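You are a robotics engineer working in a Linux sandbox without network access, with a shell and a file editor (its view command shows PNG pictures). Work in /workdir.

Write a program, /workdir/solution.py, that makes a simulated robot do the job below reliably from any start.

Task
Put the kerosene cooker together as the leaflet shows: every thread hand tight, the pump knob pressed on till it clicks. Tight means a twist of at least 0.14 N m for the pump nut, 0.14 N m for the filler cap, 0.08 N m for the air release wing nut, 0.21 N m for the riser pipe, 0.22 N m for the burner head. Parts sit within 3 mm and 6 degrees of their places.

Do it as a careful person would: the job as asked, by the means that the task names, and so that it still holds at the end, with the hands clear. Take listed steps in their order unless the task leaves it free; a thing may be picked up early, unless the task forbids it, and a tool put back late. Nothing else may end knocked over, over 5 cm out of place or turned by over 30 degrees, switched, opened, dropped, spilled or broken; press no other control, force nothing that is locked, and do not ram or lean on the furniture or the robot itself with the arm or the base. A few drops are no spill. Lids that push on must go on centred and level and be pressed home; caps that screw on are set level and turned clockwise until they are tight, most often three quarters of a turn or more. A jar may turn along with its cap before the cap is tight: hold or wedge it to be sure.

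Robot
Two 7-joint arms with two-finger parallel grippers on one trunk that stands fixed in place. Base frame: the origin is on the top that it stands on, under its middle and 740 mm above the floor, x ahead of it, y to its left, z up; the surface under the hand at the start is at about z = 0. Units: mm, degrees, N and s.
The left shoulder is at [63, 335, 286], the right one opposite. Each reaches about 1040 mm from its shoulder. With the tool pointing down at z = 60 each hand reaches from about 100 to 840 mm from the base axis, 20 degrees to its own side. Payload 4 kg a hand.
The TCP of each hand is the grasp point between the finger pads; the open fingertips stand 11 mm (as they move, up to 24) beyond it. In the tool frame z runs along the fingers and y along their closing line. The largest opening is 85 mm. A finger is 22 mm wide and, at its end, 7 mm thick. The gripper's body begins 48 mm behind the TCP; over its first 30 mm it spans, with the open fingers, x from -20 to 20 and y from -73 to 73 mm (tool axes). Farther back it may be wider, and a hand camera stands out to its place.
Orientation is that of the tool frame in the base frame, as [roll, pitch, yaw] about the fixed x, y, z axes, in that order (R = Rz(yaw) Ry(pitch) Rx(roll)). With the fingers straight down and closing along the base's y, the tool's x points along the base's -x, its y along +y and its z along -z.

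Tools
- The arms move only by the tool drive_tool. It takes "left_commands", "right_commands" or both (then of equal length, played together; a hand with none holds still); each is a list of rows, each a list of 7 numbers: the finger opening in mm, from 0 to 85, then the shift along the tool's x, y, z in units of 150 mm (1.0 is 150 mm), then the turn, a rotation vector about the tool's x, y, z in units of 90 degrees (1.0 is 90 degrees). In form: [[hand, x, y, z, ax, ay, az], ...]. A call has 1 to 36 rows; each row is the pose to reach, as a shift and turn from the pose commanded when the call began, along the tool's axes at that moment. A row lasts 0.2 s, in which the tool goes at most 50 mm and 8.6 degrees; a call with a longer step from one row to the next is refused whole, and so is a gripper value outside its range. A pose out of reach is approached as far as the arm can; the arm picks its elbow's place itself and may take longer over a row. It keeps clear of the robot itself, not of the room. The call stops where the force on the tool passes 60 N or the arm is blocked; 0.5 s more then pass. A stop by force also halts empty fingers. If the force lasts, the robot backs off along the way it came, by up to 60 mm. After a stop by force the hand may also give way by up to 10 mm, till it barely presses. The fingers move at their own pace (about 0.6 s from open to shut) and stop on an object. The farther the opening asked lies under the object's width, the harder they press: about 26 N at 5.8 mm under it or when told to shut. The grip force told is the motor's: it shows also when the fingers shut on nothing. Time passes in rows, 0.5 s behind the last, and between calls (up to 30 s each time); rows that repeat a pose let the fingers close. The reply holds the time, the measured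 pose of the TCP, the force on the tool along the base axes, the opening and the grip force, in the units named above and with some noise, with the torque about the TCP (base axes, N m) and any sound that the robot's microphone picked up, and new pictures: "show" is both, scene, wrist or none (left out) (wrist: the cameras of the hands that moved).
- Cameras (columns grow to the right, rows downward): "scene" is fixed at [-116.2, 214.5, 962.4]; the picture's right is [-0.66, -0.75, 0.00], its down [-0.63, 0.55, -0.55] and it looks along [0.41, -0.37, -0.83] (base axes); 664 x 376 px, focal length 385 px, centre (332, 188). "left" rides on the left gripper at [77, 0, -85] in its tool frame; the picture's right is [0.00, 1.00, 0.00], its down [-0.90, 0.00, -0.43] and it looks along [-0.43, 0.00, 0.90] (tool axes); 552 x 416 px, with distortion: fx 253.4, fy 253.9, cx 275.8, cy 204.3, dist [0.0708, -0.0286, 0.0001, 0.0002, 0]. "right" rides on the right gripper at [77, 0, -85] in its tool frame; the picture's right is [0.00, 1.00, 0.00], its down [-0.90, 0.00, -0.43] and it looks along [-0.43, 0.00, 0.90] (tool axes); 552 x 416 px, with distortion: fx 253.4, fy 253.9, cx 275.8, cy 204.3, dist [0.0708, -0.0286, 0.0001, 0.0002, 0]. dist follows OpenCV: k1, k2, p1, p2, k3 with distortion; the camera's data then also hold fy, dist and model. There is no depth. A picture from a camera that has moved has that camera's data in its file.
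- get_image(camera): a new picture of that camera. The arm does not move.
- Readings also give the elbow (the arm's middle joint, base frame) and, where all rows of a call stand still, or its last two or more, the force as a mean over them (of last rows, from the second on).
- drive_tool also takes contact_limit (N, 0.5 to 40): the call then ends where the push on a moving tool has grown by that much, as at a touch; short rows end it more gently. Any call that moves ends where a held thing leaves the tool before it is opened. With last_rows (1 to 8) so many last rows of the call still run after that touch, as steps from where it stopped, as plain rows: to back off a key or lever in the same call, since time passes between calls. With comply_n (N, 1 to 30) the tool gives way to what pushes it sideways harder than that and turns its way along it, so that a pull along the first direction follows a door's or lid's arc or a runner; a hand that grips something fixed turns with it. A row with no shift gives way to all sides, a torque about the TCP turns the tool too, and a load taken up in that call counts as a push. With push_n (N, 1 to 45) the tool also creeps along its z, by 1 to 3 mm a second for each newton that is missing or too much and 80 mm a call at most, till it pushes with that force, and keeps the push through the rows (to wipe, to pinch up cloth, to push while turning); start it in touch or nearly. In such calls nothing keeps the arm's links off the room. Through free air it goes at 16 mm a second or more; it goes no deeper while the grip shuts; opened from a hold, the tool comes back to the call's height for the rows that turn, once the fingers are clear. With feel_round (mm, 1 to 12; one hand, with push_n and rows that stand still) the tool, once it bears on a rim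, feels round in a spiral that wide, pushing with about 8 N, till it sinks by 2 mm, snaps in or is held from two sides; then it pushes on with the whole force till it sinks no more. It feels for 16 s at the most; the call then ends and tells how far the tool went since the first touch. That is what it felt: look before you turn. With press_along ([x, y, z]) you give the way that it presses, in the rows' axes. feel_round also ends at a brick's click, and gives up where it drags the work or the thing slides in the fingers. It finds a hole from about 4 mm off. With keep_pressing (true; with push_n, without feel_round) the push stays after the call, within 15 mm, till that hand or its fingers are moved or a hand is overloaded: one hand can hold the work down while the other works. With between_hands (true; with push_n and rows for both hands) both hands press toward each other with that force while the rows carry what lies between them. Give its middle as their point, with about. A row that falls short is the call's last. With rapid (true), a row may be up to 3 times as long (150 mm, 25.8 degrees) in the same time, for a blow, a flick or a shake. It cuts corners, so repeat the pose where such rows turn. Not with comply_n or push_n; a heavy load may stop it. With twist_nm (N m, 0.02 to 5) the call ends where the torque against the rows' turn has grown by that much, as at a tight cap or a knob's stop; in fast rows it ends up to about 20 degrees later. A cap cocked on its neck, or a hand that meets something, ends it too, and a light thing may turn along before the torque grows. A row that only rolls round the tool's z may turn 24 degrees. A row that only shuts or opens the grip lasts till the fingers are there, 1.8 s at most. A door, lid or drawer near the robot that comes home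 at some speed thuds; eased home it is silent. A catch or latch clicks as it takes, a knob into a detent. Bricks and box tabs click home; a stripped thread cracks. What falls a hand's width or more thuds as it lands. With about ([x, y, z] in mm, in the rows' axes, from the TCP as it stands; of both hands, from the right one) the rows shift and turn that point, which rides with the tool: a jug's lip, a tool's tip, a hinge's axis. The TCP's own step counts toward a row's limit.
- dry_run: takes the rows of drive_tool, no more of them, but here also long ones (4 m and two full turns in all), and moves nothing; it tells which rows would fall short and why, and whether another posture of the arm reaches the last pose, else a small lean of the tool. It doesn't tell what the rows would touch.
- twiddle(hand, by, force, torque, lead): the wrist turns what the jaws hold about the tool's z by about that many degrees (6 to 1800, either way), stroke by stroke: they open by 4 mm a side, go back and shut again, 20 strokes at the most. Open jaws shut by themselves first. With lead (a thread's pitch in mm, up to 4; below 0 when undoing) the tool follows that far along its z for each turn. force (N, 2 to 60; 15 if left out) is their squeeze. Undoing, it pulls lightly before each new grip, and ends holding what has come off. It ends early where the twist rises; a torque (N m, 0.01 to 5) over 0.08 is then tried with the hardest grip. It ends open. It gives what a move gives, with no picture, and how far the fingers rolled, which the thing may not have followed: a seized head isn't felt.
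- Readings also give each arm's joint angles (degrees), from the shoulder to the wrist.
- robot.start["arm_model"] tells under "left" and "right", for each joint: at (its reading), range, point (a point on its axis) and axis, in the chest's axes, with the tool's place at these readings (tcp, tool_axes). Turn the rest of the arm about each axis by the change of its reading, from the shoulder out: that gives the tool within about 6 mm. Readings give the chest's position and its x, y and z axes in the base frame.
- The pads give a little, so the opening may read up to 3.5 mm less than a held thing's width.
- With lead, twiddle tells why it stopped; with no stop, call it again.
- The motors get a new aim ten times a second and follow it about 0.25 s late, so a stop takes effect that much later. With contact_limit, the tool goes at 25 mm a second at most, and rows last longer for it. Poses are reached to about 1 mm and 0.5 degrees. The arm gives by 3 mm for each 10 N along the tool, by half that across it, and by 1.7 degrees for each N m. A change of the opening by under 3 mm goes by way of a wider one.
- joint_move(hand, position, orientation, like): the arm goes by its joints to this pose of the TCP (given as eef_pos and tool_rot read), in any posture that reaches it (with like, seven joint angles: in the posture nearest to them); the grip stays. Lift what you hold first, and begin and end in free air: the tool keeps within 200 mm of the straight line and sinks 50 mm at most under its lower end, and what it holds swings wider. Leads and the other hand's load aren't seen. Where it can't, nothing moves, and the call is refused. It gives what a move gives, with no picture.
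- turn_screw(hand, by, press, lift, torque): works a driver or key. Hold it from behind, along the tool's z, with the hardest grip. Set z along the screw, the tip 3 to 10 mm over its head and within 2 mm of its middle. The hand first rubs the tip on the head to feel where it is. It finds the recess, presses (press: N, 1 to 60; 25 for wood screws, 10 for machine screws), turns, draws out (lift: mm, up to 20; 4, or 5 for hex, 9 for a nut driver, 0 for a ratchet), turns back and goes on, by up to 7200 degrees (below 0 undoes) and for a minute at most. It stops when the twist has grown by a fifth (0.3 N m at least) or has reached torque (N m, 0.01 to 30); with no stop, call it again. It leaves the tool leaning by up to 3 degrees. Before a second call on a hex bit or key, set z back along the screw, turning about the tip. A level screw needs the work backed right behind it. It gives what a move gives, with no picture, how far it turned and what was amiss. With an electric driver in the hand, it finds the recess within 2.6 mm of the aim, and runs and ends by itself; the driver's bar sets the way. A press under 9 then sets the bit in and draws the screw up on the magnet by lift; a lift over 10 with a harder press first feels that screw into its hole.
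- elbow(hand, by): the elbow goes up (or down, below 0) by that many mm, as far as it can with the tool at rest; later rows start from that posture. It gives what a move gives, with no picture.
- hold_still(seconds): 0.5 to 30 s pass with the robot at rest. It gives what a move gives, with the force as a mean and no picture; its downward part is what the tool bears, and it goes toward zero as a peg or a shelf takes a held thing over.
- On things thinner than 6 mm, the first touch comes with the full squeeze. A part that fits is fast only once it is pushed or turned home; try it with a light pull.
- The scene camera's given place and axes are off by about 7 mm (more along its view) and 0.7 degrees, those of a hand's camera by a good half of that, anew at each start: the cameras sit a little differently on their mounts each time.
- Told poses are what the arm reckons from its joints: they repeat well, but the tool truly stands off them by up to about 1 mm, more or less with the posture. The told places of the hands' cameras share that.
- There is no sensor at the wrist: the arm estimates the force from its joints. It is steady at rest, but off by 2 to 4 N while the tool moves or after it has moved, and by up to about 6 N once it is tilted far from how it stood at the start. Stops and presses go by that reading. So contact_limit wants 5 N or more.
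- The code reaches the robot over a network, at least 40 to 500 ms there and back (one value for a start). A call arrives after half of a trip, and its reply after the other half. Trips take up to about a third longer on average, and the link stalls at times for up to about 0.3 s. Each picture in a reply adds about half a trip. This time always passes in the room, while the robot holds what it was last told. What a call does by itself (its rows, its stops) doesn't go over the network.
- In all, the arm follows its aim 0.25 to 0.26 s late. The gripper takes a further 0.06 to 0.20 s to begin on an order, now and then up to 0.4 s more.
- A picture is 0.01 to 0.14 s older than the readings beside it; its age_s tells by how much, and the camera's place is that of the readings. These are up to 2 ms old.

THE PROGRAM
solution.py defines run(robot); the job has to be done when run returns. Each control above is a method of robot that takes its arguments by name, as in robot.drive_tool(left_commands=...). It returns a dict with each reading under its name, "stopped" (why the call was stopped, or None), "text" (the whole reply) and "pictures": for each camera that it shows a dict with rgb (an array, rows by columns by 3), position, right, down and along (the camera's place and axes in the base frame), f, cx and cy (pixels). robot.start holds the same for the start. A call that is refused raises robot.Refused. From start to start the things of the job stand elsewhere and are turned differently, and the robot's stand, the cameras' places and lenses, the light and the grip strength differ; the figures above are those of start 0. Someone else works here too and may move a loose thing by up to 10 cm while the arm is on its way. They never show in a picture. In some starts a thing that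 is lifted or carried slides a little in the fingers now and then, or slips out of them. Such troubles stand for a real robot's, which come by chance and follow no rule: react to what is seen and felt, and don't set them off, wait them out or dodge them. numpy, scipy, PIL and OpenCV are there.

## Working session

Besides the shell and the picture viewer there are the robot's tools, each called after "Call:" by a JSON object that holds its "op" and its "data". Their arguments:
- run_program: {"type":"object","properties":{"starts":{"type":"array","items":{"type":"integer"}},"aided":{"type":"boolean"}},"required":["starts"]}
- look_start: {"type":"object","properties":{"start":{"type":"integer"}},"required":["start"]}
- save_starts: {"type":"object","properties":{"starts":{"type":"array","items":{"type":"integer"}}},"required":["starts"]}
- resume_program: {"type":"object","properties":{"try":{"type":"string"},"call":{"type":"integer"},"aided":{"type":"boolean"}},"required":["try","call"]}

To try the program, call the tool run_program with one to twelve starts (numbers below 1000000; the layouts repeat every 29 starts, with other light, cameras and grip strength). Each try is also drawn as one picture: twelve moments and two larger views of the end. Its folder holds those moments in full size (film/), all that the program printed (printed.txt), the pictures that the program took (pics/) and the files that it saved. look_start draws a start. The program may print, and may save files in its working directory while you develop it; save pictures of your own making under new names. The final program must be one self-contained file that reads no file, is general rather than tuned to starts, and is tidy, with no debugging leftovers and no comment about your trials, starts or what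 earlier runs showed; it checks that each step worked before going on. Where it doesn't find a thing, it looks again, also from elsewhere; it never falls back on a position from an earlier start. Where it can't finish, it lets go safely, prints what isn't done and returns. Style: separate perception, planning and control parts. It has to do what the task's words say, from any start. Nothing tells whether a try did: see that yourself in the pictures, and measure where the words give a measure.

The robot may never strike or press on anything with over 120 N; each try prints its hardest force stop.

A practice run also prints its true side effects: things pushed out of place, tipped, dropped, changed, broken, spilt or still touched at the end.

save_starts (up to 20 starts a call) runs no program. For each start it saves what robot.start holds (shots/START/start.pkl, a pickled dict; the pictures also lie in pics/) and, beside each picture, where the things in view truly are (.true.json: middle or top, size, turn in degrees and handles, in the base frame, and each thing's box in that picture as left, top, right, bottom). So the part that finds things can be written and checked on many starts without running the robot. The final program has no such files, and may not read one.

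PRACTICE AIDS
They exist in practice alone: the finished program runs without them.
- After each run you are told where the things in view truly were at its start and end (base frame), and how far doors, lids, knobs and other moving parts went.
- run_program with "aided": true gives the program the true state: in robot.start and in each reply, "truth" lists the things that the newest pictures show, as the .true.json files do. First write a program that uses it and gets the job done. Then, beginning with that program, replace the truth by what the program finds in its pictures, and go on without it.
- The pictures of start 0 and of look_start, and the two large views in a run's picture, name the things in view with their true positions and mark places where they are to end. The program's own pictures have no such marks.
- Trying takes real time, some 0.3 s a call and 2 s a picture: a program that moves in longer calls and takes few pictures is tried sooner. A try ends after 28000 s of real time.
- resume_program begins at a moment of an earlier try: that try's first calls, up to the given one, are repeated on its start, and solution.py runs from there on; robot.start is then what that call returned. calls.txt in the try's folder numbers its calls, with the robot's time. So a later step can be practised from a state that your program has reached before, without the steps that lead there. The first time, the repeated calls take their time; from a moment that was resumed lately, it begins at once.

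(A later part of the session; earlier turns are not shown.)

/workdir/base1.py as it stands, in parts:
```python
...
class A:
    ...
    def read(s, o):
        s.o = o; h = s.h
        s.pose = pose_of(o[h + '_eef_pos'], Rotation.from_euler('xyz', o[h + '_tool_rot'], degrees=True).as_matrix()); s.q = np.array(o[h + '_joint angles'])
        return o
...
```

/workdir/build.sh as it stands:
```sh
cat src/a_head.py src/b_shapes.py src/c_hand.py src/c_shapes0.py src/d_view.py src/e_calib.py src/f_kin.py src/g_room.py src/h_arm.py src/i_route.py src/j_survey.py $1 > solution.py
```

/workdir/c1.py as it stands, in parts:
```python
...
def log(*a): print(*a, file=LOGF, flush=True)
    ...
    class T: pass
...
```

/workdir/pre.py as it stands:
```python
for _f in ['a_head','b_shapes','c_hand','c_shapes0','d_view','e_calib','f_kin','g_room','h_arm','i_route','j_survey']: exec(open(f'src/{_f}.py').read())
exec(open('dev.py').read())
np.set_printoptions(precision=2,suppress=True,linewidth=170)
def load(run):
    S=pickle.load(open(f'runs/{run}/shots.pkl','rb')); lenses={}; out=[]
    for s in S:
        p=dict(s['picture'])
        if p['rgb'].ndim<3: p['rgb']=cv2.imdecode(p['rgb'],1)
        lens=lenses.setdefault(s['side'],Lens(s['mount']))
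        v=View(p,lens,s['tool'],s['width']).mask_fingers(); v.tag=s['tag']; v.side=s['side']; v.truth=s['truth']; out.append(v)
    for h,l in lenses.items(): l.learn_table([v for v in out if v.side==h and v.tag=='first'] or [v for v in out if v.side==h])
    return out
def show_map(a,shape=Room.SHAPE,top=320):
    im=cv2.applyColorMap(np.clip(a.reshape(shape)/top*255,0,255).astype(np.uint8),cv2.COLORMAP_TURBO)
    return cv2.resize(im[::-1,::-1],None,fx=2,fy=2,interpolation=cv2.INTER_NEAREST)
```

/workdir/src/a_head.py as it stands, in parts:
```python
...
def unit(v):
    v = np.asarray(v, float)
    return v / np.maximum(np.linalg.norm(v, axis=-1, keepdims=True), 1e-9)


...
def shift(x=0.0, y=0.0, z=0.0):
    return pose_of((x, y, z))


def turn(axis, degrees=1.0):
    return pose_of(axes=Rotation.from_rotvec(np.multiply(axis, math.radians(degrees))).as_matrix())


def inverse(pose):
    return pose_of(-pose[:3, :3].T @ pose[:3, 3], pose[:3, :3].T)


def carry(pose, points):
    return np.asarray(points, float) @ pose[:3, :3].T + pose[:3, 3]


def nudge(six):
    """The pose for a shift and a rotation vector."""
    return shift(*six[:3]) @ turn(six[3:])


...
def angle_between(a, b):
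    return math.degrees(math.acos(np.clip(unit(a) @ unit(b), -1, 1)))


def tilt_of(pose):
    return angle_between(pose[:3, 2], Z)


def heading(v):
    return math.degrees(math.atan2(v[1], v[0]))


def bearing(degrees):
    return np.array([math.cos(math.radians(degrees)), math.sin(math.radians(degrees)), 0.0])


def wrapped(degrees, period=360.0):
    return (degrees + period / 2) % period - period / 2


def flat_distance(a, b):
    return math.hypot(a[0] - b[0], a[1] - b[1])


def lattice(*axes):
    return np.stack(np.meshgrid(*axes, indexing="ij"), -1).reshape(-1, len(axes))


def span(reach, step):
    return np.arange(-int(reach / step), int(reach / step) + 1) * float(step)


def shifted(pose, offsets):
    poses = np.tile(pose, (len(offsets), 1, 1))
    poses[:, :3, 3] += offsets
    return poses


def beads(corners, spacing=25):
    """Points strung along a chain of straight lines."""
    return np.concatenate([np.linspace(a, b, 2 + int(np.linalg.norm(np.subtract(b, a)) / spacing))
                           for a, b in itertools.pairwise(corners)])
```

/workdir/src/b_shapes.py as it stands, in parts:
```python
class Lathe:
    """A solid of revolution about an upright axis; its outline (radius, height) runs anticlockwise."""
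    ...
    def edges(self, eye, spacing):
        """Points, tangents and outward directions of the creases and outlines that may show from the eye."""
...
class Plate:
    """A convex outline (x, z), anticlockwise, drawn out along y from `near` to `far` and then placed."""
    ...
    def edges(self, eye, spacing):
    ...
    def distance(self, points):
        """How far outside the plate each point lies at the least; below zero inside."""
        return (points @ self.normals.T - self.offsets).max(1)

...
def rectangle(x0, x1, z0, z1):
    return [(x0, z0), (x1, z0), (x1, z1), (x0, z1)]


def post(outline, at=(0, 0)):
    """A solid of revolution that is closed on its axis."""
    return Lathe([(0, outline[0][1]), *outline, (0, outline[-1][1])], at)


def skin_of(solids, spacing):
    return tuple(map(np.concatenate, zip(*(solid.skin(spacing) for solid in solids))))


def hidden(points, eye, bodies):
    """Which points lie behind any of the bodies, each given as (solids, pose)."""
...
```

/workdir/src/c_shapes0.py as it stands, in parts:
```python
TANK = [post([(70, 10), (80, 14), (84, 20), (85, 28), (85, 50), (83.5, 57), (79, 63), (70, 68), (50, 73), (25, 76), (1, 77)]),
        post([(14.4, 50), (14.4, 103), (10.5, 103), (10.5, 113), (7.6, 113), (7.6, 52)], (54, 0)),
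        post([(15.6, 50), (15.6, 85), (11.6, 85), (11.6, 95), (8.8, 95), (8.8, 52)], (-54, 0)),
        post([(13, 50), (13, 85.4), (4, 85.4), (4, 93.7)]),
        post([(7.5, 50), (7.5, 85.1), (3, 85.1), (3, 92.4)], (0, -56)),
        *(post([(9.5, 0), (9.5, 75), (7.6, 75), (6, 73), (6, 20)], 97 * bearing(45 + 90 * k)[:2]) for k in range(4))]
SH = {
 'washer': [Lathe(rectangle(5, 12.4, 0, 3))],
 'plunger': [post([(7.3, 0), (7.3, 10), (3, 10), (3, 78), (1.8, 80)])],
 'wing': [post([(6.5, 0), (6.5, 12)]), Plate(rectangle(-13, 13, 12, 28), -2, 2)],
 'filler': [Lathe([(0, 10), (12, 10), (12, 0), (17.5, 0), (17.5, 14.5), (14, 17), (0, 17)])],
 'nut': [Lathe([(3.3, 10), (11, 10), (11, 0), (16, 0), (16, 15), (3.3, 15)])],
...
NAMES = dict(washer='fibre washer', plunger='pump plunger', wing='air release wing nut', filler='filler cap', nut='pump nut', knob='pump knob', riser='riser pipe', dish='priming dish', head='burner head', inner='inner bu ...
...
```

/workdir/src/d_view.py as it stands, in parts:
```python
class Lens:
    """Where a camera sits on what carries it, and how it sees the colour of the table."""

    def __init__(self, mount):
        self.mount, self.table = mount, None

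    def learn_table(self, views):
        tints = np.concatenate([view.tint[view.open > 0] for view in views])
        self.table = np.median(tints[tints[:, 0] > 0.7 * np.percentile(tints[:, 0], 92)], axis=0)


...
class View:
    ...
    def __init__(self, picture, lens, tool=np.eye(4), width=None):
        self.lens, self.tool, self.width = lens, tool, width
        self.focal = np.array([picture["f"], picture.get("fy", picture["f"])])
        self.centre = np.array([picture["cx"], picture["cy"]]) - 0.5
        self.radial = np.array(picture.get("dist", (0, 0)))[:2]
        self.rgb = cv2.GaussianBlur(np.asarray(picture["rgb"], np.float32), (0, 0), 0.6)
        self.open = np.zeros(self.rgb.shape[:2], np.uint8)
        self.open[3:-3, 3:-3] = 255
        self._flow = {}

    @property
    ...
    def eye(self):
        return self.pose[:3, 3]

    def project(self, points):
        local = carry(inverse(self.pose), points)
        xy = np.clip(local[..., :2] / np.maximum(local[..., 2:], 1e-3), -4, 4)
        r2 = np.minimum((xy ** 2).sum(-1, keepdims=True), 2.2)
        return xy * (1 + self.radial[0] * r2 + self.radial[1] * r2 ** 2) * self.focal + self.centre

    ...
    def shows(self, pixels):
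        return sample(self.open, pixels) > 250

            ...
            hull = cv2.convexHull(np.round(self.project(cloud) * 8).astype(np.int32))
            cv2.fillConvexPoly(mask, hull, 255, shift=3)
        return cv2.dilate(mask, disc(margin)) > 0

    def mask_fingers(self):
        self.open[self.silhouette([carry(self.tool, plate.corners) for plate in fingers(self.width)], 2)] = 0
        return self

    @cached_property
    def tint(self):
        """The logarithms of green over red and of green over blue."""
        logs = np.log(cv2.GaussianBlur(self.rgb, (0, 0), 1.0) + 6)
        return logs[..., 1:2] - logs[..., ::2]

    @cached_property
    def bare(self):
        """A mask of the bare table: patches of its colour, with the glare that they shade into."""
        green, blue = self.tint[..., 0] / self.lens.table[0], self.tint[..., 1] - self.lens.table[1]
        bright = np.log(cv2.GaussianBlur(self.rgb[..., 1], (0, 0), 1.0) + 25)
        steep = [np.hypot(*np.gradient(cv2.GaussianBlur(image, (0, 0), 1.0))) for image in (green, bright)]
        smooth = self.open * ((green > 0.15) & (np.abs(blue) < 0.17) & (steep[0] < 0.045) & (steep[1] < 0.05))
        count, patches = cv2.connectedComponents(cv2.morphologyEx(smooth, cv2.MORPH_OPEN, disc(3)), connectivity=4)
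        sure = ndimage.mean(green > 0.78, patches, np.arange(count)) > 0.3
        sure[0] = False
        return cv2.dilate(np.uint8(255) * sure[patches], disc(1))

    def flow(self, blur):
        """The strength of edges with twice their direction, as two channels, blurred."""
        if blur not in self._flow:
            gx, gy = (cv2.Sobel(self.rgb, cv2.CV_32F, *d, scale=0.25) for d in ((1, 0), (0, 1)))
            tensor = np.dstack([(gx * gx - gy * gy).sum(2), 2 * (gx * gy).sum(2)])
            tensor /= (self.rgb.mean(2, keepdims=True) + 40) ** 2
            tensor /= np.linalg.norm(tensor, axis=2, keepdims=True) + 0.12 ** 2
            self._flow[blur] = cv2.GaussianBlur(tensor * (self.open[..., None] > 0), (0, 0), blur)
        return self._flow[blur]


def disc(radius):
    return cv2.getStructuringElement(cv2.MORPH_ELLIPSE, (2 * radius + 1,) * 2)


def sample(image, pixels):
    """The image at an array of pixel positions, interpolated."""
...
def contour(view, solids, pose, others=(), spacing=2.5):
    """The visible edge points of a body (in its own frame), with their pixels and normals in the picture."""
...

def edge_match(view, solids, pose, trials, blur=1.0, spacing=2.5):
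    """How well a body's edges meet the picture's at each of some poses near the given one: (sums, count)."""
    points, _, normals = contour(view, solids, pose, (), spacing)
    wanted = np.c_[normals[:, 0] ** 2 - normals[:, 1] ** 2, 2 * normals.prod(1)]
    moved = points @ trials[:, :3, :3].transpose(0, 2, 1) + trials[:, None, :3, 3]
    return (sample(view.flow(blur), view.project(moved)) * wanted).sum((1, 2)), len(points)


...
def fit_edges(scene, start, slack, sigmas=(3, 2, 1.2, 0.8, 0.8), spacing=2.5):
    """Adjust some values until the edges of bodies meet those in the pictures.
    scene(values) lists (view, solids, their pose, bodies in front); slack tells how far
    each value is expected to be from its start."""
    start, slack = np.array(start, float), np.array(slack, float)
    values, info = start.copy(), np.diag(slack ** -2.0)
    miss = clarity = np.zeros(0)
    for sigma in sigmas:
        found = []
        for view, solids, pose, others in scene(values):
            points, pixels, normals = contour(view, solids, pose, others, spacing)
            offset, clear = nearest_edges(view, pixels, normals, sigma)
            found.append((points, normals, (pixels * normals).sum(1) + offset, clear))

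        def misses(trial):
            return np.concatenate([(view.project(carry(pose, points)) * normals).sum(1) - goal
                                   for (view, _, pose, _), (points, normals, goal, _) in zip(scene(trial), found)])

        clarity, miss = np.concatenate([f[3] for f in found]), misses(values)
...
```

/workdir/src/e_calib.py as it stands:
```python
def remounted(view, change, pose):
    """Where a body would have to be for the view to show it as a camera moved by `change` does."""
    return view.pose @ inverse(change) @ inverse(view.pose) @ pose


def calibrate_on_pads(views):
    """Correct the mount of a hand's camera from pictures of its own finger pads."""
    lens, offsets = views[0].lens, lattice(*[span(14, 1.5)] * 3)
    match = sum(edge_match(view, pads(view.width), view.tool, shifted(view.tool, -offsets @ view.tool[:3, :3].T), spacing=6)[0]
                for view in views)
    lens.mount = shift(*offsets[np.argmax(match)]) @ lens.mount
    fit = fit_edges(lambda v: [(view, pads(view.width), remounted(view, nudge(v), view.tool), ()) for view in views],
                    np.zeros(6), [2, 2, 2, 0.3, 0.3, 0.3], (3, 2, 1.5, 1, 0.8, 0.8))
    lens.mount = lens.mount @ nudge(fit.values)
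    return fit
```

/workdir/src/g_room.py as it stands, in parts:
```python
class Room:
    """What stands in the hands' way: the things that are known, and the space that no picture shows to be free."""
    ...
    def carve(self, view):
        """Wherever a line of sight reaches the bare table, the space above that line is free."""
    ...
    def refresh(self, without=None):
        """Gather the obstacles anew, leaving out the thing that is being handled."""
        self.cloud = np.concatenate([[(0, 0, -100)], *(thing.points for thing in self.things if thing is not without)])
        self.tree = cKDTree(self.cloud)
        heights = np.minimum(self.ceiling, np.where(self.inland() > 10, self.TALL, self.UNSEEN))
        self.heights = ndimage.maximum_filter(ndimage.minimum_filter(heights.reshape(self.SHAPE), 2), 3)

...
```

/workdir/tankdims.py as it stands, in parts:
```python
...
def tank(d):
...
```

View /workdir/tmp/m1.png

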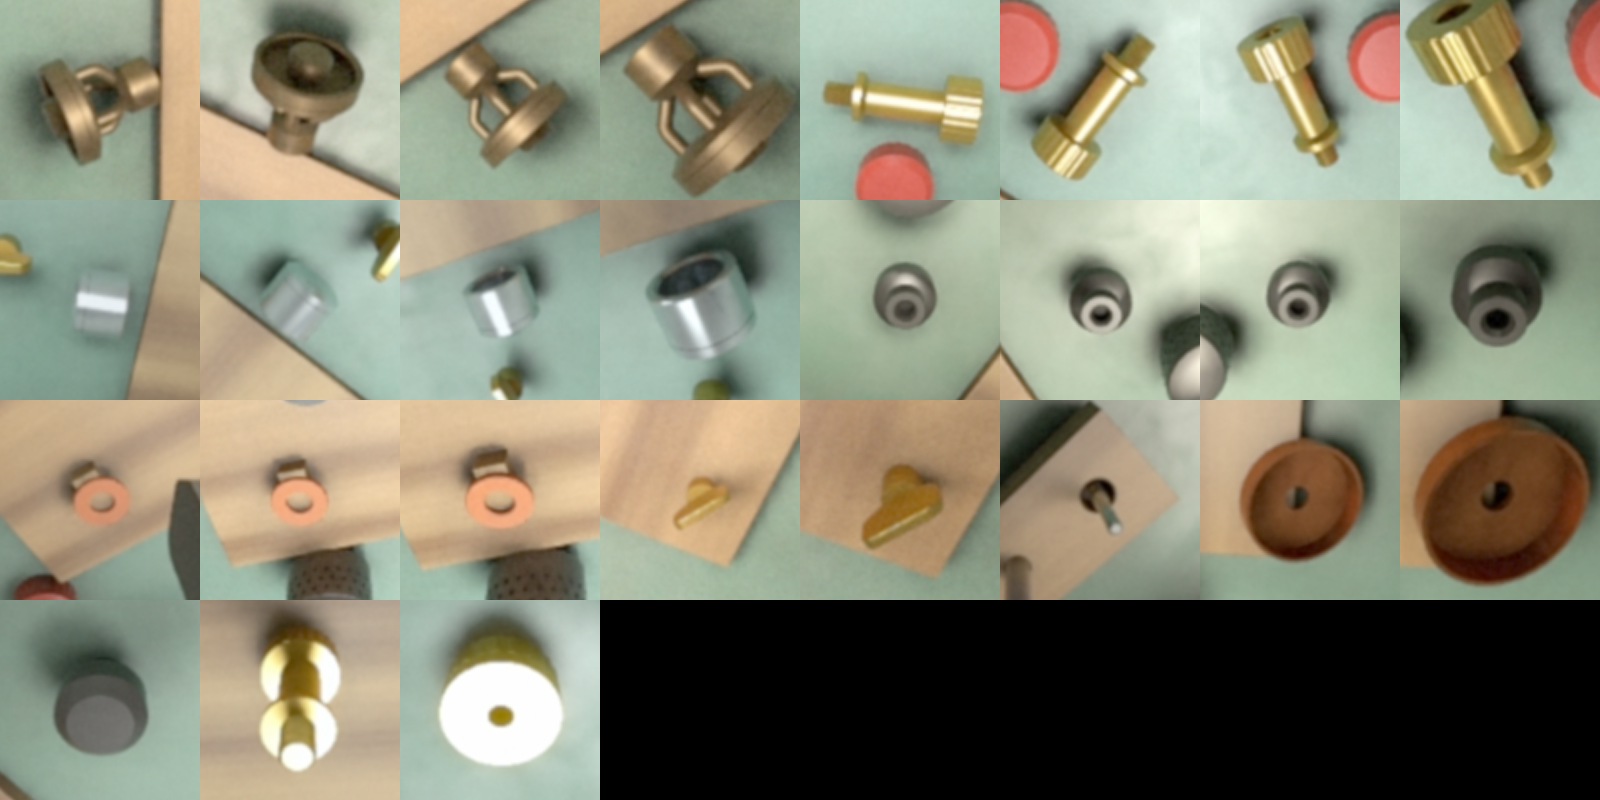

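```bash
cd /workdir; cat > g5.py <<'E'
exec(open('pre.py').read())
import collections
R=collections.defaultdict(list)
for k in (21,0,9,18,2,3,4,24):
    vs=load(f'016_start{k}'); T={}
    for v in vs:
        for t in v.truth: T[(t['name'],tuple(t['centre']))]=t
    for (n,c),t in T.items():
        key=next((q for q in NAMES if NAMES[q]==n),None)
        if t['tilt']>3: continue
        P=shift(*c[:2],t['foot_top_z'][0])@turn(Z,t['yaw'])
        if key=='tank': S=TANK
        elif key: S=SH[key]
        elif n=='rod holder': S=[Plate(rectangle(-125,125,0,40),-22,22)]
        elif n=='parts board': S=[Plate(rectangle(-130,130,0,8),-130,130)]
        elif n in('cup lid','chutney cup'): S=[post([(22,0),(22,t['size'][2]*.5)])]
        else: continue
        p,nm=skin_of(S,3 if max(t['size'])<100 or key in('leg','pan') else 8); per=[]
        if key in('leg','plunger'): nm=nm[p[:,2]>45]; p=p[p[:,2]>45]
        for v in vs:
            if v.tag not in('first','survey') or flat_distance(v.eye,c)>0.9*v.eye[2]: continue
            w=carry(P,p); ok=((unit(v.eye-w)*(nm@P[:3,:3].T)).sum(1)>0.4); ok[ok]=~hidden(w[ok]+.3*(nm@P[:3,:3].T)[ok],v.eye,[(S,P)]); px=v.project(w[ok])
            if len(px)<3 or v.shows(px).mean()<.9: continue
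            u=v.project(np.array(c,float)).astype(int); sl=np.s_[max(0,u[1]-90):u[1]+90,max(0,u[0]-90):u[0]+90]
            if (v.bare[sl]>0).sum()<200: continue
            ref=np.median(v.rgb[sl][v.bare[sl]>0][:,1])
            per.append([*np.median(sample(v.tint,px)-v.lens.table,0),np.log((np.median(sample(v.rgb,px)[:,1])+6)/(ref+6))])
        if per: R[n].append((np.median(per,0),np.std(per,0)))
    print(k,[v.lens.table.round(2).tolist() for v in (vs[0],vs[3])])
for n,l in R.items():
    m=np.array([a for a,b in l]); print(f'{n:22s}',len(l),'med',np.median(m,0),'min',m.min(0),'max',m.max(0),'view sd',np.mean([b for a,b in l],0))
E
python g5.py
```

```text
21 [[0.23000000417232513, 0.20999999344348907], [0.2800000011920929, 0.18000000715255737]]
0 [[0.23000000417232513, 0.1899999976158142], [0.20000000298023224, 0.2199999988079071]]
9 [[0.28999999165534973, 0.1599999964237213], [0.27000001072883606, 0.18000000715255737]]
18 [[0.3100000023841858, 0.12999999523162842], [0.23999999463558197, 0.11999999731779099]]
2 [[0.25, 0.1899999976158142], [0.27000001072883606, 0.1599999964237213]]
3 [[0.27000001072883606, 0.14000000059604645], [0.3199999928474426, 0.15000000596046448]]
4 [[0.2199999988079071, 0.2800000011920929], [0.2199999988079071, 0.25]]
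24 [[0.20999999344348907, 0.20999999344348907], [0.18000000715255737, 0.2199999988079071]]
cooker tank            8 med [-0.51  0.77 -0.47] min [-0.54  0.73 -0.67] max [-0.5   0.85 -0.22] view sd [0.   0.02 0.05]
pump plunger           8 med [-0.31  0.02 -0.19] min [-0.37 -0.02 -0.46] max [-0.23  0.11 -0.03] view sd [0.03 0.05 0.25]
fibre washer           8 med [-0.79  0.21 -0.28] min [-0.83  0.17 -0.38] max [-0.67  0.33 -0.08] view sd [0.03 0.03 0.09]
priming dish           7 med [-0.77  0.29 -0.38] min [-0.86  0.18 -0.81] max [-0.6  0.4  0.2] view sd [0.1  0.08 0.3 ]
inner burner cap       7 med [-0.2  -0.11 -0.13] min [-0.28 -0.13 -0.32] max [-0.18 -0.09  0.05] view sd [0.03 0.02 0.07]
outer burner cap       7 med [-0.26 -0.08 -0.59] min [-0.31 -0.12 -0.77] max [-0.21 -0.06 -0.34] view sd [0.03 0.03 0.15]
pan support            8 med [-0.26 -0.08 -0.57] min [-0.28 -0.13 -0.71] max [-0.24 -0.05 -0.35] view sd [0.01 0.01 0.07]
pump nut               7 med [-0.47  0.61 -0.11] min [-0.5  -0.11 -0.26] max [-0.28  0.67  0.27] view sd [0.05 0.13 0.21]
pump knob              6 med [-0.24 -0.08 -0.76] min [-0.34 -0.1  -0.93] max [-0.22  0.03 -0.36] view sd [0.03 0.03 0.13]
filler cap             8 med [-1.24  0.   -0.7 ] min [-1.28 -0.09 -0.91] max [-0.8   0.05 -0.4 ] view sd [0.14 0.04 0.17]
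air release wing nut   8 med [-0.45  0.46 -0.01] min [-0.61  0.04 -0.76] max [-0.28  0.64  0.18] view sd [0.06 0.15 0.27]
riser pipe             6 med [-0.49  0.63  0.03] min [-0.53  0.4  -0.46] max [-0.42  0.7   0.41] view sd [0.07 0.18 0.33]
cooker leg             27 med [-0.01 -0.35 -0.71] min [-0.14 -0.48 -1.42] max [ 0.07 -0.15 -0.37] view sd [0.04 0.07 0.19]
burner head            3 med [-0.43  0.22 -0.28] min [-0.45  0.21 -0.92] max [-0.41  0.25 -0.08] view sd [0.02 0.03 0.37]
cup lid                2 med [-0.22 -0.1   0.45] min [-0.23 -0.11  0.43] max [-0.21 -0.1   0.48] view sd [0.01 0.01 0.04]
parts board            1 med [-0.48  0.17 -0.27] min [-0.48  0.17 -0.27] max [-0.48  0.17 -0.27] view sd [0.05 0.08 0.12]
```

```bash
cd /workdir; cat > src/c_kinds.py <<'E'
@dataclass(frozen=True)
class Hold:
    """A stretch of a part that the pads can close on, along the z of `frame` and across its y."""
    low: float
    high: float
    width: float
    floor: float                # the fingers stay above this height of the upright part
    frame: tuple = (0.0, 0.0)   # its bearing and distance from the part's axis
    is_round: bool = True


@dataclass(frozen=True)
class Thread:
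    travel: float       # from resting on the thread to seated
    pitch: float
    tight: float        # N m


@dataclass(eq=False)
class Kind:
    """A kind of thing. Its frame has the origin under its middle and z up when it stands as in the cooker."""
    name: str
    solids: list
    colour: tuple               # logarithms of green / red and green / blue against grey, and of brightness against the table
    holds: tuple = ()
    rests: tuple = (0,)         # the tilts at which it can lie still
    period: float = 0.0         # the turn about z after which it looks the same; 0 if it is round
    filling: tuple = ()         # solids that take up room but whose edges can't be foretold

    @cached_property
    def skin(self):
        size = np.ptp(skin_of(self.solids, 10)[0], axis=0).prod() ** (1 / 3)
        return skin_of(self.solids, np.clip(size / 14, 2.0, 5.0))

    @cached_property
    def points(self):
        rims = [solid.edges(np.array([1.0, 2.0, height]), 3.0)[0] for solid in self.solids for height in (-900, 900)]
        return np.concatenate([self.skin[0], *rims, *(solid.skin(3.0)[0] for solid in self.filling)])

    @cached_property
    def hull(self):
        return self.points[ConvexHull(self.points).vertices]

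    @cached_property
    def middle(self):
        return np.array([0, 0, self.points[:, 2].max() / 2])

    @cached_property
    def radius(self):
        return np.linalg.norm(self.hull - self.middle, axis=1).max()


@dataclass(eq=False)
class Thing:
    kind: Kind
    pose: np.ndarray
    quality: float = 1.0

    @property
    def points(self):
        return carry(self.pose, self.kind.points)

    @property
    def middle(self):
        return carry(self.pose, self.kind.middle)

    @property
    def body(self):
        return self.kind.solids, self.pose


BRASS, WOOD, IRON = (-0.27, 0.75, -0.2), (-0.25, 0.28, -0.27), (-0.02, 0.02, -0.6)
PUMP_AT, FILLER_AT, AIR_AT = (54, 0), (-54, 0), (0, -56)
SOCKETS = [tuple(97 * bearing(45 + 90 * k)[:2]) for k in range(4)]

TANK = Kind("tank", [
    post([(70, 10), (80, 14), (84, 20), (85, 28), (85, 50), (83.5, 57), (79, 63), (70, 68), (50, 73), (25, 76), (1, 77)]),
    post([(14.4, 50), (14.4, 103), (10.5, 103), (10.5, 113), (7.6, 113), (7.6, 52)], PUMP_AT),
    post([(15.6, 50), (15.6, 85), (11.6, 85), (11.6, 95), (8.8, 95), (8.8, 52)], FILLER_AT),
    post([(13, 50), (13, 85.4), (4, 85.4), (4, 93.7)]),
    post([(7.5, 50), (7.5, 85.1), (3, 85.1), (3, 92.4)], AIR_AT),
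    *(post([(9.5, 0), (9.5, 75), (7.6, 75), (6, 73), (6, 20)], at) for at in SOCKETS)], BRASS, period=360)
BOARD = Kind("parts board", [Plate(rectangle(-150, 150, 0, 8), -135, 135)], WOOD, period=180)
STAND = Kind("washer's stand", [Plate(rectangle(-15, 15, 0, 8), -6, 6)], WOOD, period=180)
RACK = Kind("rod holder", [Plate(rectangle(-132, 132, 0, 40), -25, 25)], WOOD, period=180)
RACK_HOLES = [(52.0 * k, 0.0, 6.0) for k in range(-2, 3)]

WASHER = Kind("fibre washer", [Lathe(rectangle(5, 12.4, 0, 3))], (-0.56, 0.31, -0.28), (Hold(0, 3, 24.8, -2),))
PLUNGER = Kind("pump plunger", [post([(7.3, 0), (7.3, 10), (3, 10), (3, 78), (1.8, 80)])], (-0.03, 0.05, -0.2),
               (Hold(60, 78, 6, 58),), (93,))
WING_NUT = Kind("air release wing nut", [post([(6.5, 0), (6.5, 12)]), Plate(rectangle(-13, 13, 12, 28), -2, 2)], BRASS,
                (Hold(14, 28, 4, 14, is_round=False), Hold(12, 28, 26, 12, (90, 0), False)), (0, 100), 180)
FILLER_CAP = Kind("filler cap", [Lathe([(0, 10), (12, 10), (12, 0), (17.5, 0), (17.5, 14.5), (14, 17), (0, 17)])],
                  (-1.0, 0.1, -0.7), (Hold(0, 14.5, 35, 4),), (0, 90, 180))
PUMP_NUT = Kind("pump nut", [Lathe([(3.3, 10), (11, 10), (11, 0), (16, 0), (16, 15), (3.3, 15)])], BRASS,
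                (Hold(0, 15, 32, 3),), (0, 90, 180))
KNOB = Kind("pump knob", [post([(3, 8), (3, 0), (7.5, 0), (7.5, 9), (13, 12.5), (13, 20), (8, 25)])], (-0.02, 0.02, -0.76),
            (Hold(12.5, 20, 26, 10),), (0, 68, 90, 180))
RISER = Kind("riser pipe", [post([(13.7, 0), (13.7, 15), (6.5, 15), (6.5, 46), (10.5, 47), (10.5, 51), (4.5, 51), (4.5, 63)])],
             BRASS, (Hold(0, 15, 27.4, 3),), (0, 94))
DISH = Kind("priming dish", [Lathe([(5, 0), (26, 0), (26, 13), (24, 13), (24, 2), (5, 2)])], (-0.54, 0.39, -0.4),
            (Hold(0, 13, 52, 2),), (0, 180))
HEAD = Kind("burner head", [post([(11, 0), (11, 14)]), post([(22, 31), (25, 34), (25, 44), (22, 44), (22, 39), (9.4, 39), (9.4, 52)])],
            (-0.2, 0.32, -0.4), (Hold(34, 44, 50, 34),), (0, 70, 162), filling=(post([(10, 14), (18, 22), (18, 31)]),))
INNER_CAP = Kind("inner burner cap", [Lathe([(0, 18), (10.5, 18), (10.5, 0), (13.5, 0), (13.5, 19), (8, 20.5), (0, 21)])],
                 (0.04, 0.0, -0.13), (Hold(0, 19, 27, 9),), (0, 90, 180))
OUTER_CAP = Kind("outer burner cap", [Lathe([(0, 25), (18, 25), (18, 0), (21, 0), (21, 26), (12, 28.3), (0, 29)])], IRON,
                 (Hold(0, 26, 42, 12),), (0, 90, 180))
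LEG = Kind("cooker leg", [post([(6, 0), (6, 185), (3.5, 185), (3.5, 193), (1, 199)])], (0.22, -0.25, -0.7),
           (Hold(155, 182, 12, 155),), (90,))
PAN_SUPPORT = Kind("pan support", [
    Lathe(rectangle(88, 105, 0, 3)), *(Lathe(rectangle(4, 11, 0, 4), at) for at in SOCKETS),
    *(Plate([(88, 3), (105, 3), (105, 22), (44, 22), (44, 12)], -2, 2, turn(Z, 90 * k)) for k in range(4))], IRON,
    tuple(Hold(9, 22, 4, 8, (90 * k, 56), False) for k in range(4)), period=90)
SMALL_PARTS = (WASHER, WING_NUT, FILLER_CAP, PUMP_NUT, KNOB, RISER, DISH, HEAD, INNER_CAP, OUTER_CAP)


E
python - <<'E'
p='src/d_view.py'; s=open(p).read()
s=s.replace('''    def flow(self, blur):''','''    @cached_property
    def colour(self):
        """The tint against grey, and the logarithm of the brightness against that of the table nearby."""
        bright, bare = np.log(self.rgb[..., 1] + 6), np.float32(self.bare[::8, ::8] > 0)
        level = (cv2.GaussianBlur(bare * bright[::8, ::8], (0, 0), 7) + 0.01 * np.median(bright)) / (cv2.GaussianBlur(bare, (0, 0), 7) + 0.01)
        return np.dstack([self.tint - self.lens.table + TABLE_TINT, bright - cv2.resize(level, bright.shape[::-1])]).astype(np.float32)

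    def flow(self, blur):''').replace("class Lens:","TABLE_TINT = np.float32([0.23, 0.10])\n\n\nclass Lens:")
open(p,'w').write(s)
E
cat > src/e_find.py <<'E'
def likeness(colours, colour):
    """How well colours fit one that glare may wash out or shade deepen, from 0 to 1."""
    tint = np.array(colour[:2])
    depth = np.clip(colours[..., :2] @ tint / (tint @ tint), 0.55, 1.35)
    off = np.linalg.norm(colours[..., :2] - depth[..., None] * tint, axis=-1) / (0.08 + 0.11 * np.linalg.norm(tint))
    return np.exp(-0.5 * off ** 2 - 0.5 * ((colours[..., 2] - colour[2]) / 0.65) ** 2)


class Chart:
    """Pictures laid out on the table around a point, as seen from above."""

    def __init__(self, views, middle, radius, step=3.0):
        self.views, self.step = views, step
        count = len(span(radius, step))
        self.cells = (lattice(span(radius, step), span(radius, step), [0]) + [*middle[:2], 0]).reshape(count, count, 3)

    def layers(self, height):
        """For each view: the rows and columns that it covers, their colours, and which of them it shows well."""
        for view in self.views:
            steep = np.linalg.norm(self.cells[..., :2] - view.eye[:2], axis=-1) < 1.25 * (view.eye[2] - height)
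            if steep.sum() > 100:
                window = ndimage.find_objects(steep.astype(int))[0]
                pixels = view.project(self.cells[window] + height * Z)
                yield window, sample(view.colour, pixels), steep[window] & view.shows(pixels)

    def blend(self, height, measure):
        """The mean of a measure over the views, in which the lower values count more: what one view hides, another shows."""
        total, weight = np.zeros((2, *self.cells.shape[:2]), np.float32)
        for window, colours, shown in self.layers(height):
            total[window] += shown * np.sqrt(measure(colours, shown))
            weight[window] += shown
        return (total / (weight + 0.15)) ** 2

    def oddness(self, colours, shown):
        """How much each cell differs from its surroundings."""
        filled = np.where(shown[..., None], colours, colours[tuple(ndimage.distance_transform_edt(~shown, return_indices=True)[1])])
        around = cv2.medianBlur(np.uint8(np.clip(filled * 80 + 128, 0, 255)), 2 * int(42 / self.step) + 1)
        off = (((colours - (around - 127.5) / 80) / (0.16, 0.16, 0.4)) ** 2).sum(-1)
        return off / (off + 1)

    def peaks(self, score, apart, least):
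        tops = np.argwhere((score == ndimage.maximum_filter(score, int(2 * apart / self.step))) & (score > least))
        return [(score[tuple(top)], self.cells[tuple(top)]) for top in tops]

    def outline_poses(self, kind, height, lying=np.eye(4), period=None, count=2):
        """The poses in which the outline of a large thing best covers its colour, and nothing else of that colour."""
        alike = self.blend(height, lambda colours, _: likeness(colours, kind.colour))
        half, found = int((kind.radius + 25) / self.step), []
        for spin in np.arange(0, period or kind.period, 5):
            pose = turn(Z, spin) @ lying @ shift(*-kind.middle)
            inside = np.zeros((2 * half + 1,) * 2, np.uint8)
            inside[tuple(np.round(carry(pose, kind.points)[:, :2] / self.step).astype(int).T + half)] = 1
            inside = cv2.morphologyEx(inside, cv2.MORPH_CLOSE, disc(2))
            rim = cv2.dilate(inside, disc(int(18 / self.step))) - inside
            score = cv2.filter2D(alike, -1, np.float32(inside / inside.sum() - 0.7 * rim / rim.sum()), borderType=cv2.BORDER_CONSTANT)
            found += [(value, shift(*cell) @ pose) for value, cell in self.peaks(score, 60, 0.5 * score.max() + 0.01)]
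        poses = []
        for _, pose in sorted(found, key=lambda entry: -entry[0]):
            if all(flat_distance(carry(pose, kind.middle), carry(other, kind.middle)) > 60 for other in poses):
                poses.append(pose)
        return poses[:count]


def floor_under(points, scenery):
    """The height of the table, or of the board, under each point."""
    floor = np.zeros(len(points))
    for thing in scenery:
        if thing.kind is BOARD:
            floor[BOARD.solids[0].distance(carry(inverse(thing.pose), points) * [1, 1, 0] + Z) < 0] = BOARD.hull[:, 2].max()
    return floor


def settled(kind, pose, scenery):
    """The pose raised or lowered until the thing touches the table or the board."""
    points = carry(pose, kind.points)
    return shift(z=(floor_under(points, scenery) - points[:, 2]).max()) @ pose


def blockers(view, kind, pose, scenery):
    """The bodies that may stand between a camera and a thing."""
    sight = beads([carry(pose, kind.middle), view.eye], 15)
    return [thing.body for thing in scenery if thing.kind not in (BOARD, STAND)
            and np.linalg.norm(sight - thing.middle, axis=1).min() < thing.kind.radius + kind.radius]


def best_views(views, kind, pose, scenery, count):
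    """The views that show most of a thing, favouring near ones and different directions."""
    points, worth = carry(pose, kind.hull[::max(1, len(kind.hull) // 24)]), {}
    for view in views:
        seen = view.shows(view.project(points)) & (carry(inverse(view.pose), points)[:, 2] > 30)
        if seen.mean() > 0.4:
            seen &= ~hidden(points, view.eye, blockers(view, kind, pose, scenery))
            worth[view] = seen.mean() ** 2 / np.linalg.norm(view.eye - points.mean(0))
    chosen = []
    while worth and len(chosen) < count:
        chosen.append(max(worth, key=worth.get))
        worth = {view: value * min(1.0, 0.6 + angle_between(view.eye - points.mean(0), chosen[-1].eye - points.mean(0)) / 60)
                 for view, value in worth.items() if view is not chosen[-1] and value > 0.3 * worth[chosen[-1]]}
    return chosen


def slide_to_edges(views, kind, pose, reach, scenery):
    """The pose shifted along the table to where its edges fit best, and how well they do."""
    pixel = max(np.linalg.norm(view.eye - pose[:3, 3]) / view.focal[0] for view in views)
    step = max(1.5 * pixel, reach / 9)
    trials = shifted(pose, lattice(span(reach, step), span(reach, step), [0]))
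    spacing = max(3.0, kind.radius / pixel / 8)
    sums, counts = zip(*(edge_match(view, kind.solids, pose, trials, blockers(view, kind, pose, scenery), spacing) for view in views))
    best = np.argmax(sum(sums))
    return trials[best], sum(sums)[best] / (sum(counts) + 10)


def colour_match(views, kind, pose, scenery):
    """The share of a thing's visible surface that has its colour."""
    every = max(1, len(kind.skin[0]) // 250)
    points, normals = carry(pose, kind.skin[0][::every]), kind.skin[1][::every] @ pose[:3, :3].T
    total = weight = 0.0
    for view in views:
        facing, pixels = (unit(view.eye - points) * normals).sum(1), view.project(points)
        seen = (facing > 0.3) & view.shows(pixels) & (sample(view.rgb, pixels).min(1) < 235)
        seen[seen] = ~hidden((points + 0.3 * normals)[seen], view.eye, [(kind.solids, pose), *blockers(view, kind, pose, scenery)])
        total += facing[seen] @ likeness(sample(view.colour, pixels[seen]), kind.colour)
        weight += facing[seen].sum()
    return (total + 1) / (weight + 4)


def refine(views, kind, pose, scenery, slack, sigmas=(2.5, 1.5, 1.0, 0.8), pivot=None):
    """Fit a thing's pose to the pictures; `slack` gives its freedom along and about the base's axes."""
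    centre = shift(*carry(pose, kind.middle if pivot is None else pivot))
    front = {view: blockers(view, kind, pose, scenery) for view in views}

    def moved(values):
        return centre @ nudge(values) @ inverse(centre) @ pose

    fit = fit_edges(lambda values: [(view, kind.solids, moved(values), front[view]) for view in views], np.zeros(6), slack, sigmas)
    return moved(fit.values), fit


def appraise(views, kind, pose, scenery, slack, **options):
    """The thing at its fitted pose; its quality joins what its edges and its colour say."""
    pose, fit = refine(views, kind, pose, scenery, slack, **options)
    thing = Thing(kind, pose, fit.support * fit.count / (fit.count + 15) * min(1.0, 0.35 + 1.3 * colour_match(views, kind, pose, scenery)))
    thing.fit = fit
    return thing


def resting_poses(kind, spot, scenery):
    """The ways in which a small part may lie at a spot, each with whether it lies level."""
    ways = []
    for tilt in kind.rests:
        level = tilt in (0, 180)
        spins = np.arange(0, 360, 24) if not level else np.arange(0, kind.period, 20) if kind.period else [0]
        ways += [(turn(Z, spin) @ turn(X, tilt), level) for spin in spins]
    reach = np.linalg.norm(kind.hull[kind.hull[:, 2] < 1, :2], axis=1).max() + 8
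    ring = np.array([bearing(side) for side in range(0, 360, 6)])
    raised = floor_under(spot + reach * ring, scenery) > 0
    if 0 < raised.mean() < 0.65:
        ways += [(turn(np.cross(unit(ring[raised].sum(0)), Z), tilt), False) for tilt in (12, 23)]
    poses = []
    for axes, level in ways:
        pose = shift(*spot[:2]) @ axes @ shift(*-kind.middle)
        if level and 0 < raised.mean() < 1:
            lowest = carry(pose, kind.hull)[:, 2].min()
            poses += [(shift(z=floor - lowest) @ pose, True) for floor in (0, BOARD.hull[:, 2].max())]
        else:
            poses.append((settled(kind, pose, scenery), level))
    if kind is WASHER and raised.any():
        poses.append((shift(*spot[:2], BOARD.hull[:, 2].max() + STAND.hull[:, 2].max()), True))
    return poses


def identify(views, kind, spot, scenery, reach=14):
    """The best account of a small part near a spot, or None."""
    views = best_views(views, kind, settled(kind, shift(*spot[:2]), scenery), scenery, 4)
    if not views:
        return None
    trials = sorted(((*slide_to_edges(views, kind, pose, reach, scenery), level) for pose, level in resting_poses(kind, spot, scenery)),
                    key=lambda trial: -trial[1])
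    things = []
    for level in (True, False):
        for pose, match, _ in [trial for trial in trials if trial[2] == level][:2]:
            if match > max(0.1, 0.7 * trials[0][1]):
                lean = 0.01 if level else 6
                things.append(appraise(views, kind, pose, scenery, [3, 3, 0.3 if level else 1.5, lean, lean, 12]))
                things[-1].level = level
    return max(things, key=lambda thing: thing.quality * thing.fit.count ** 0.3 * (1 if tilt_of(thing.pose) < 1 else 0.92), default=None)


def find_large(views, chart, kind, height, scenery):
    """The likeliest pose of a large thing that stands level on the table, or None."""
    things = []
    for pose in chart.outline_poses(kind, height, period=min(kind.period, 90) if kind is TANK else None):
        pose = shift(z=-pose[2, 3]) @ pose
        seen = best_views(views, kind, pose, scenery, 5)
        if seen:
            spins = np.arange(0, 360, 6) if kind is TANK else span(45, 5) if kind is PAN_SUPPORT else span(6, 2)
            pose = max((slide_to_edges(seen[:3], kind, pose @ turn(Z, spin), 18, scenery) for spin in spins), key=lambda trial: trial[1])[0]
            things.append(appraise(seen, kind, pose, scenery, [4, 4, 0.01, 0.01, 0.01, 3], sigmas=(3, 2, 1.5, 1, 0.8)))
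    return max(things, key=lambda thing: thing.quality, default=None)


def find_small(views, chart, kinds, scenery, allowed):
    """Match small parts to the places where something stands out from the table or the board."""
    odd = cv2.GaussianBlur(chart.blend(12, chart.oddness), (0, 0), 7 / chart.step)
    spots = [cell for _, cell in sorted(chart.peaks(odd, 20, 0.12), key=lambda peak: -peak[0]) if allowed(cell)]
    alike = {kind: cv2.GaussianBlur(chart.blend(12, lambda colours, _: likeness(colours, kind.colour)), (0, 0), 5 / chart.step) for kind in kinds}
    things = []
    for spot in spots:
        index = tuple(np.round((spot - chart.cells[0, 0])[:2] / chart.step).astype(int))
        near = tuple(slice(max(0, k - 3), k + 4) for k in index)
        things += [identify(views, kind, spot, scenery) for kind in kinds if alike[kind][near].max() > 0.15]
    return [thing for thing in things if thing], spots, odd


E
python - <<'E'
p='src/d_view.py'; s=open(p).read()
s=s.replace("def edge_match(view, solids, pose, trials, blur=1.0, spacing=2.5):","def edge_match(view, solids, pose, trials, others, spacing):").replace("contour(view, solids, pose, (), spacing)","contour(view, solids, pose, others, spacing)")
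s=s.replace("view.flow(blur)","view.flow").replace("        self._flow = {}\n","")
a=s.index("    def flow(self, blur):"); b=s.index("def disc(")
s=s[:a]+'''    @cached_property
    def flow(self):
        """The strength of edges with twice their direction, as two channels."""
        gx, gy = (cv2.Sobel(self.rgb, cv2.CV_32F, *d, scale=0.25) for d in ((1, 0), (0, 1)))
        tensor = np.dstack([(gx * gx - gy * gy).sum(2), 2 * (gx * gy).sum(2)])
        tensor /= (self.rgb.mean(2, keepdims=True) + 40) ** 2
        tensor /= np.linalg.norm(tensor, axis=2, keepdims=True) + 0.12 ** 2
        return cv2.GaussianBlur(tensor * (self.open[..., None] > 0), (0, 0), 1.0)


'''+s[b:]
open(p,'w').write(s)
p='src/e_calib.py'; s=open(p).read()
s=s.replace("spacing=6)[0]","(), 6)[0]")
s+='''def calibrate_on_tank(views, tank, scenery):
    """Correct the mount of a hand's camera, and the tank's pose with it, from views all around the tank."""
    def moved(values):
        return tank @ shift(*values[:2]) @ turn(Z, values[2])

    fit = fit_edges(lambda v: [(view, TANK.solids, remounted(view, nudge(v[3:]), moved(v)), blockers(view, TANK, tank, scenery)) for view in views],
                    np.zeros(9), [3, 3, 2, 1.5, 1.5, 1.5, 0.5, 0.5, 0.5], (5, 4, 3, 2, 1.5, 1, 0.8, 0.8))
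    views[0].lens.mount = views[0].lens.mount @ nudge(fit.values[3:])
    return moved(fit.values), fit


'''
open(p,'w').write(s)
s=open('pre.py').read().replace("'c_shapes0'","'c_kinds'").replace("'e_calib'","'e_calib','e_find'")
s+='''
KINDS={k.name:k for k in globals().copy().values() if isinstance(k,Kind)}; KINDS['cooker tank']=TANK
def truths(vs):
    T={}
    for v in vs:
        for t in v.truth or []:
            if t['name'] in KINDS: T[(t['name'],tuple(t['centre']))]=t
    return list(T.values())
def verdict(th,T):
    if th is None: return 'NONE'
    c=[t for t in T if KINDS[t['name']] is th.kind]
    if not c: return f'{th.kind.name[:9]} q{th.quality:.2f} ?'
    t=min(c,key=lambda t:flat_distance(t['centre'],th.middle)); d=np.linalg.norm(th.middle-t['centre']); dt=tilt_of(th.pose)-t['tilt']
    dy=wrapped(heading(th.pose[:3,0])-t['yaw']+(90 if th.kind is BOARD else 0),th.kind.period) if th.kind.period else 0
    return f"{th.kind.name[-9:]} q{th.quality:.2f} d{d:.0f}"+(f' TILT{tilt_of(th.pose):.0f}/{t["tilt"]}' if t['tilt'] or abs(dt)>3 else '')+(f' yaw{dy:.0f}' if abs(dy)>1.5 else '')
'''
open('pre.py','w').write(s)
E
cat > g6.py <<'E'
exec(open('pre.py').read())
ims=[]
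for r in sys.argv[1:]:
    al=load(r); T=truths(al); vs=[v for v in al if v.tag in('first','survey')]; t0=time.time()
    room=Room([0,0,900])
    for v in vs: room.carve(v)
    room.refresh()
    ch=Chart(vs,(400,-150),850,5.0); sc=[]
    for kind,h in ((TANK,55),(BOARD,8),(RACK,38),(PAN_SUPPORT,4)):
        th=find_large(vs,ch,kind,h,sc); print(verdict(th,T),end=' | '); sc+=[th] if th else []
    print('%.0fs'%(time.time()-t0))
    for h in ('left','right'):
        tv=[v for v in al if v.tag=='tank' and v.side==h]
        if len(tv)>=2: sc[0].pose,f=calibrate_on_tank(tv,sc[0].pose,sc[1:]); print('  cal',f.values[3:],round(f.support,2),verdict(sc[0],T))
    pickle.dump(([(t.kind.name,t.pose) for t in sc],{v.side:v.lens.mount for v in al}),open(f'runs/{r}/large.pkl','wb'))
E
python g6.py 016_start{21,0,9,18,2,3,4,24}
```

```text
tank q0.60 d1 | parts boa q0.67 ? | rod holde q0.54 ? | n support q0.62 d1 | 6s
  cal [ 0.09 -0.92  0.23 -0.29  0.01 -0.01] 0.58 tank q0.60 d1
tank q0.50 d1 | parts boa q0.68 ? | rod holde q0.39 ? | n support q0.61 d1 | 8s
  cal [ 0.17 -0.76  0.24 -0.21 -0.04 -0.08] 0.56 tank q0.50 d1
  cal [ 0.4  -0.48  0.33 -0.05 -0.05 -0.12] 0.57 tank q0.50 d1
tank q0.51 d1 | parts boa q0.72 ? | rod holde q0.40 ? | n support q0.58 d0 | 5s
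  cal [ 0.14 -1.06  0.07 -0.2  -0.12 -0.08] 0.54 tank q0.51 d1
  cal [ 0.28 -0.56  0.26 -0.12 -0.08 -0.07] 0.58 tank q0.51 d1
tank q0.59 d1 | parts boa q0.78 ? | rod holde q0.37 ? | n support q0.50 d2 | 5s
  cal [ 0.04 -0.83  1.18 -0.17 -0.01 -0.01] 0.63 tank q0.59 d1
tank q0.53 d1 | parts boa q0.64 ? | rod holde q0.44 ? | n support q0.56 d1 | 6s
  cal [ 0.27 -1.18  0.1  -0.3  -0.13 -0.11] 0.48 tank q0.53 d1
  cal [ 0.03 -0.56  0.43 -0.   -0.    0.  ] 0.6 tank q0.53 d1
tank q0.55 d2 | parts boa q0.78 ? | rod holde q0.48 ? | n support q0.60 d2 | 5s
  cal [-0.23 -0.07  0.07  0.13  0.1   0.07] 0.6 tank q0.55 d1
  cal [-0.4  -0.67  0.67 -0.06  0.13  0.11] 0.56 tank q0.55 d1
tank q0.56 d1 | rts board q0.73 d4 | rod holde q0.42 ? | n support q0.62 d1 | 8s
  cal [ 0.21 -1.26  0.67 -0.22 -0.08 -0.08] 0.61 tank q0.56 d1
  cal [ 0.22 -1.24  0.55 -0.33 -0.15 -0.1 ] 0.61 tank q0.56 d1
tank q0.42 d1 | parts boa q0.65 ? | rod holde q0.44 ? | n support q0.57 d2 | 7s
  cal [ 0.09 -1.97 -0.02 -0.67 -0.08 -0.09] 0.52 tank q0.42 d2
  cal [-0.21 -1.74  0.69 -0.46  0.08  0.05] 0.56 tank q0.42 d1
```

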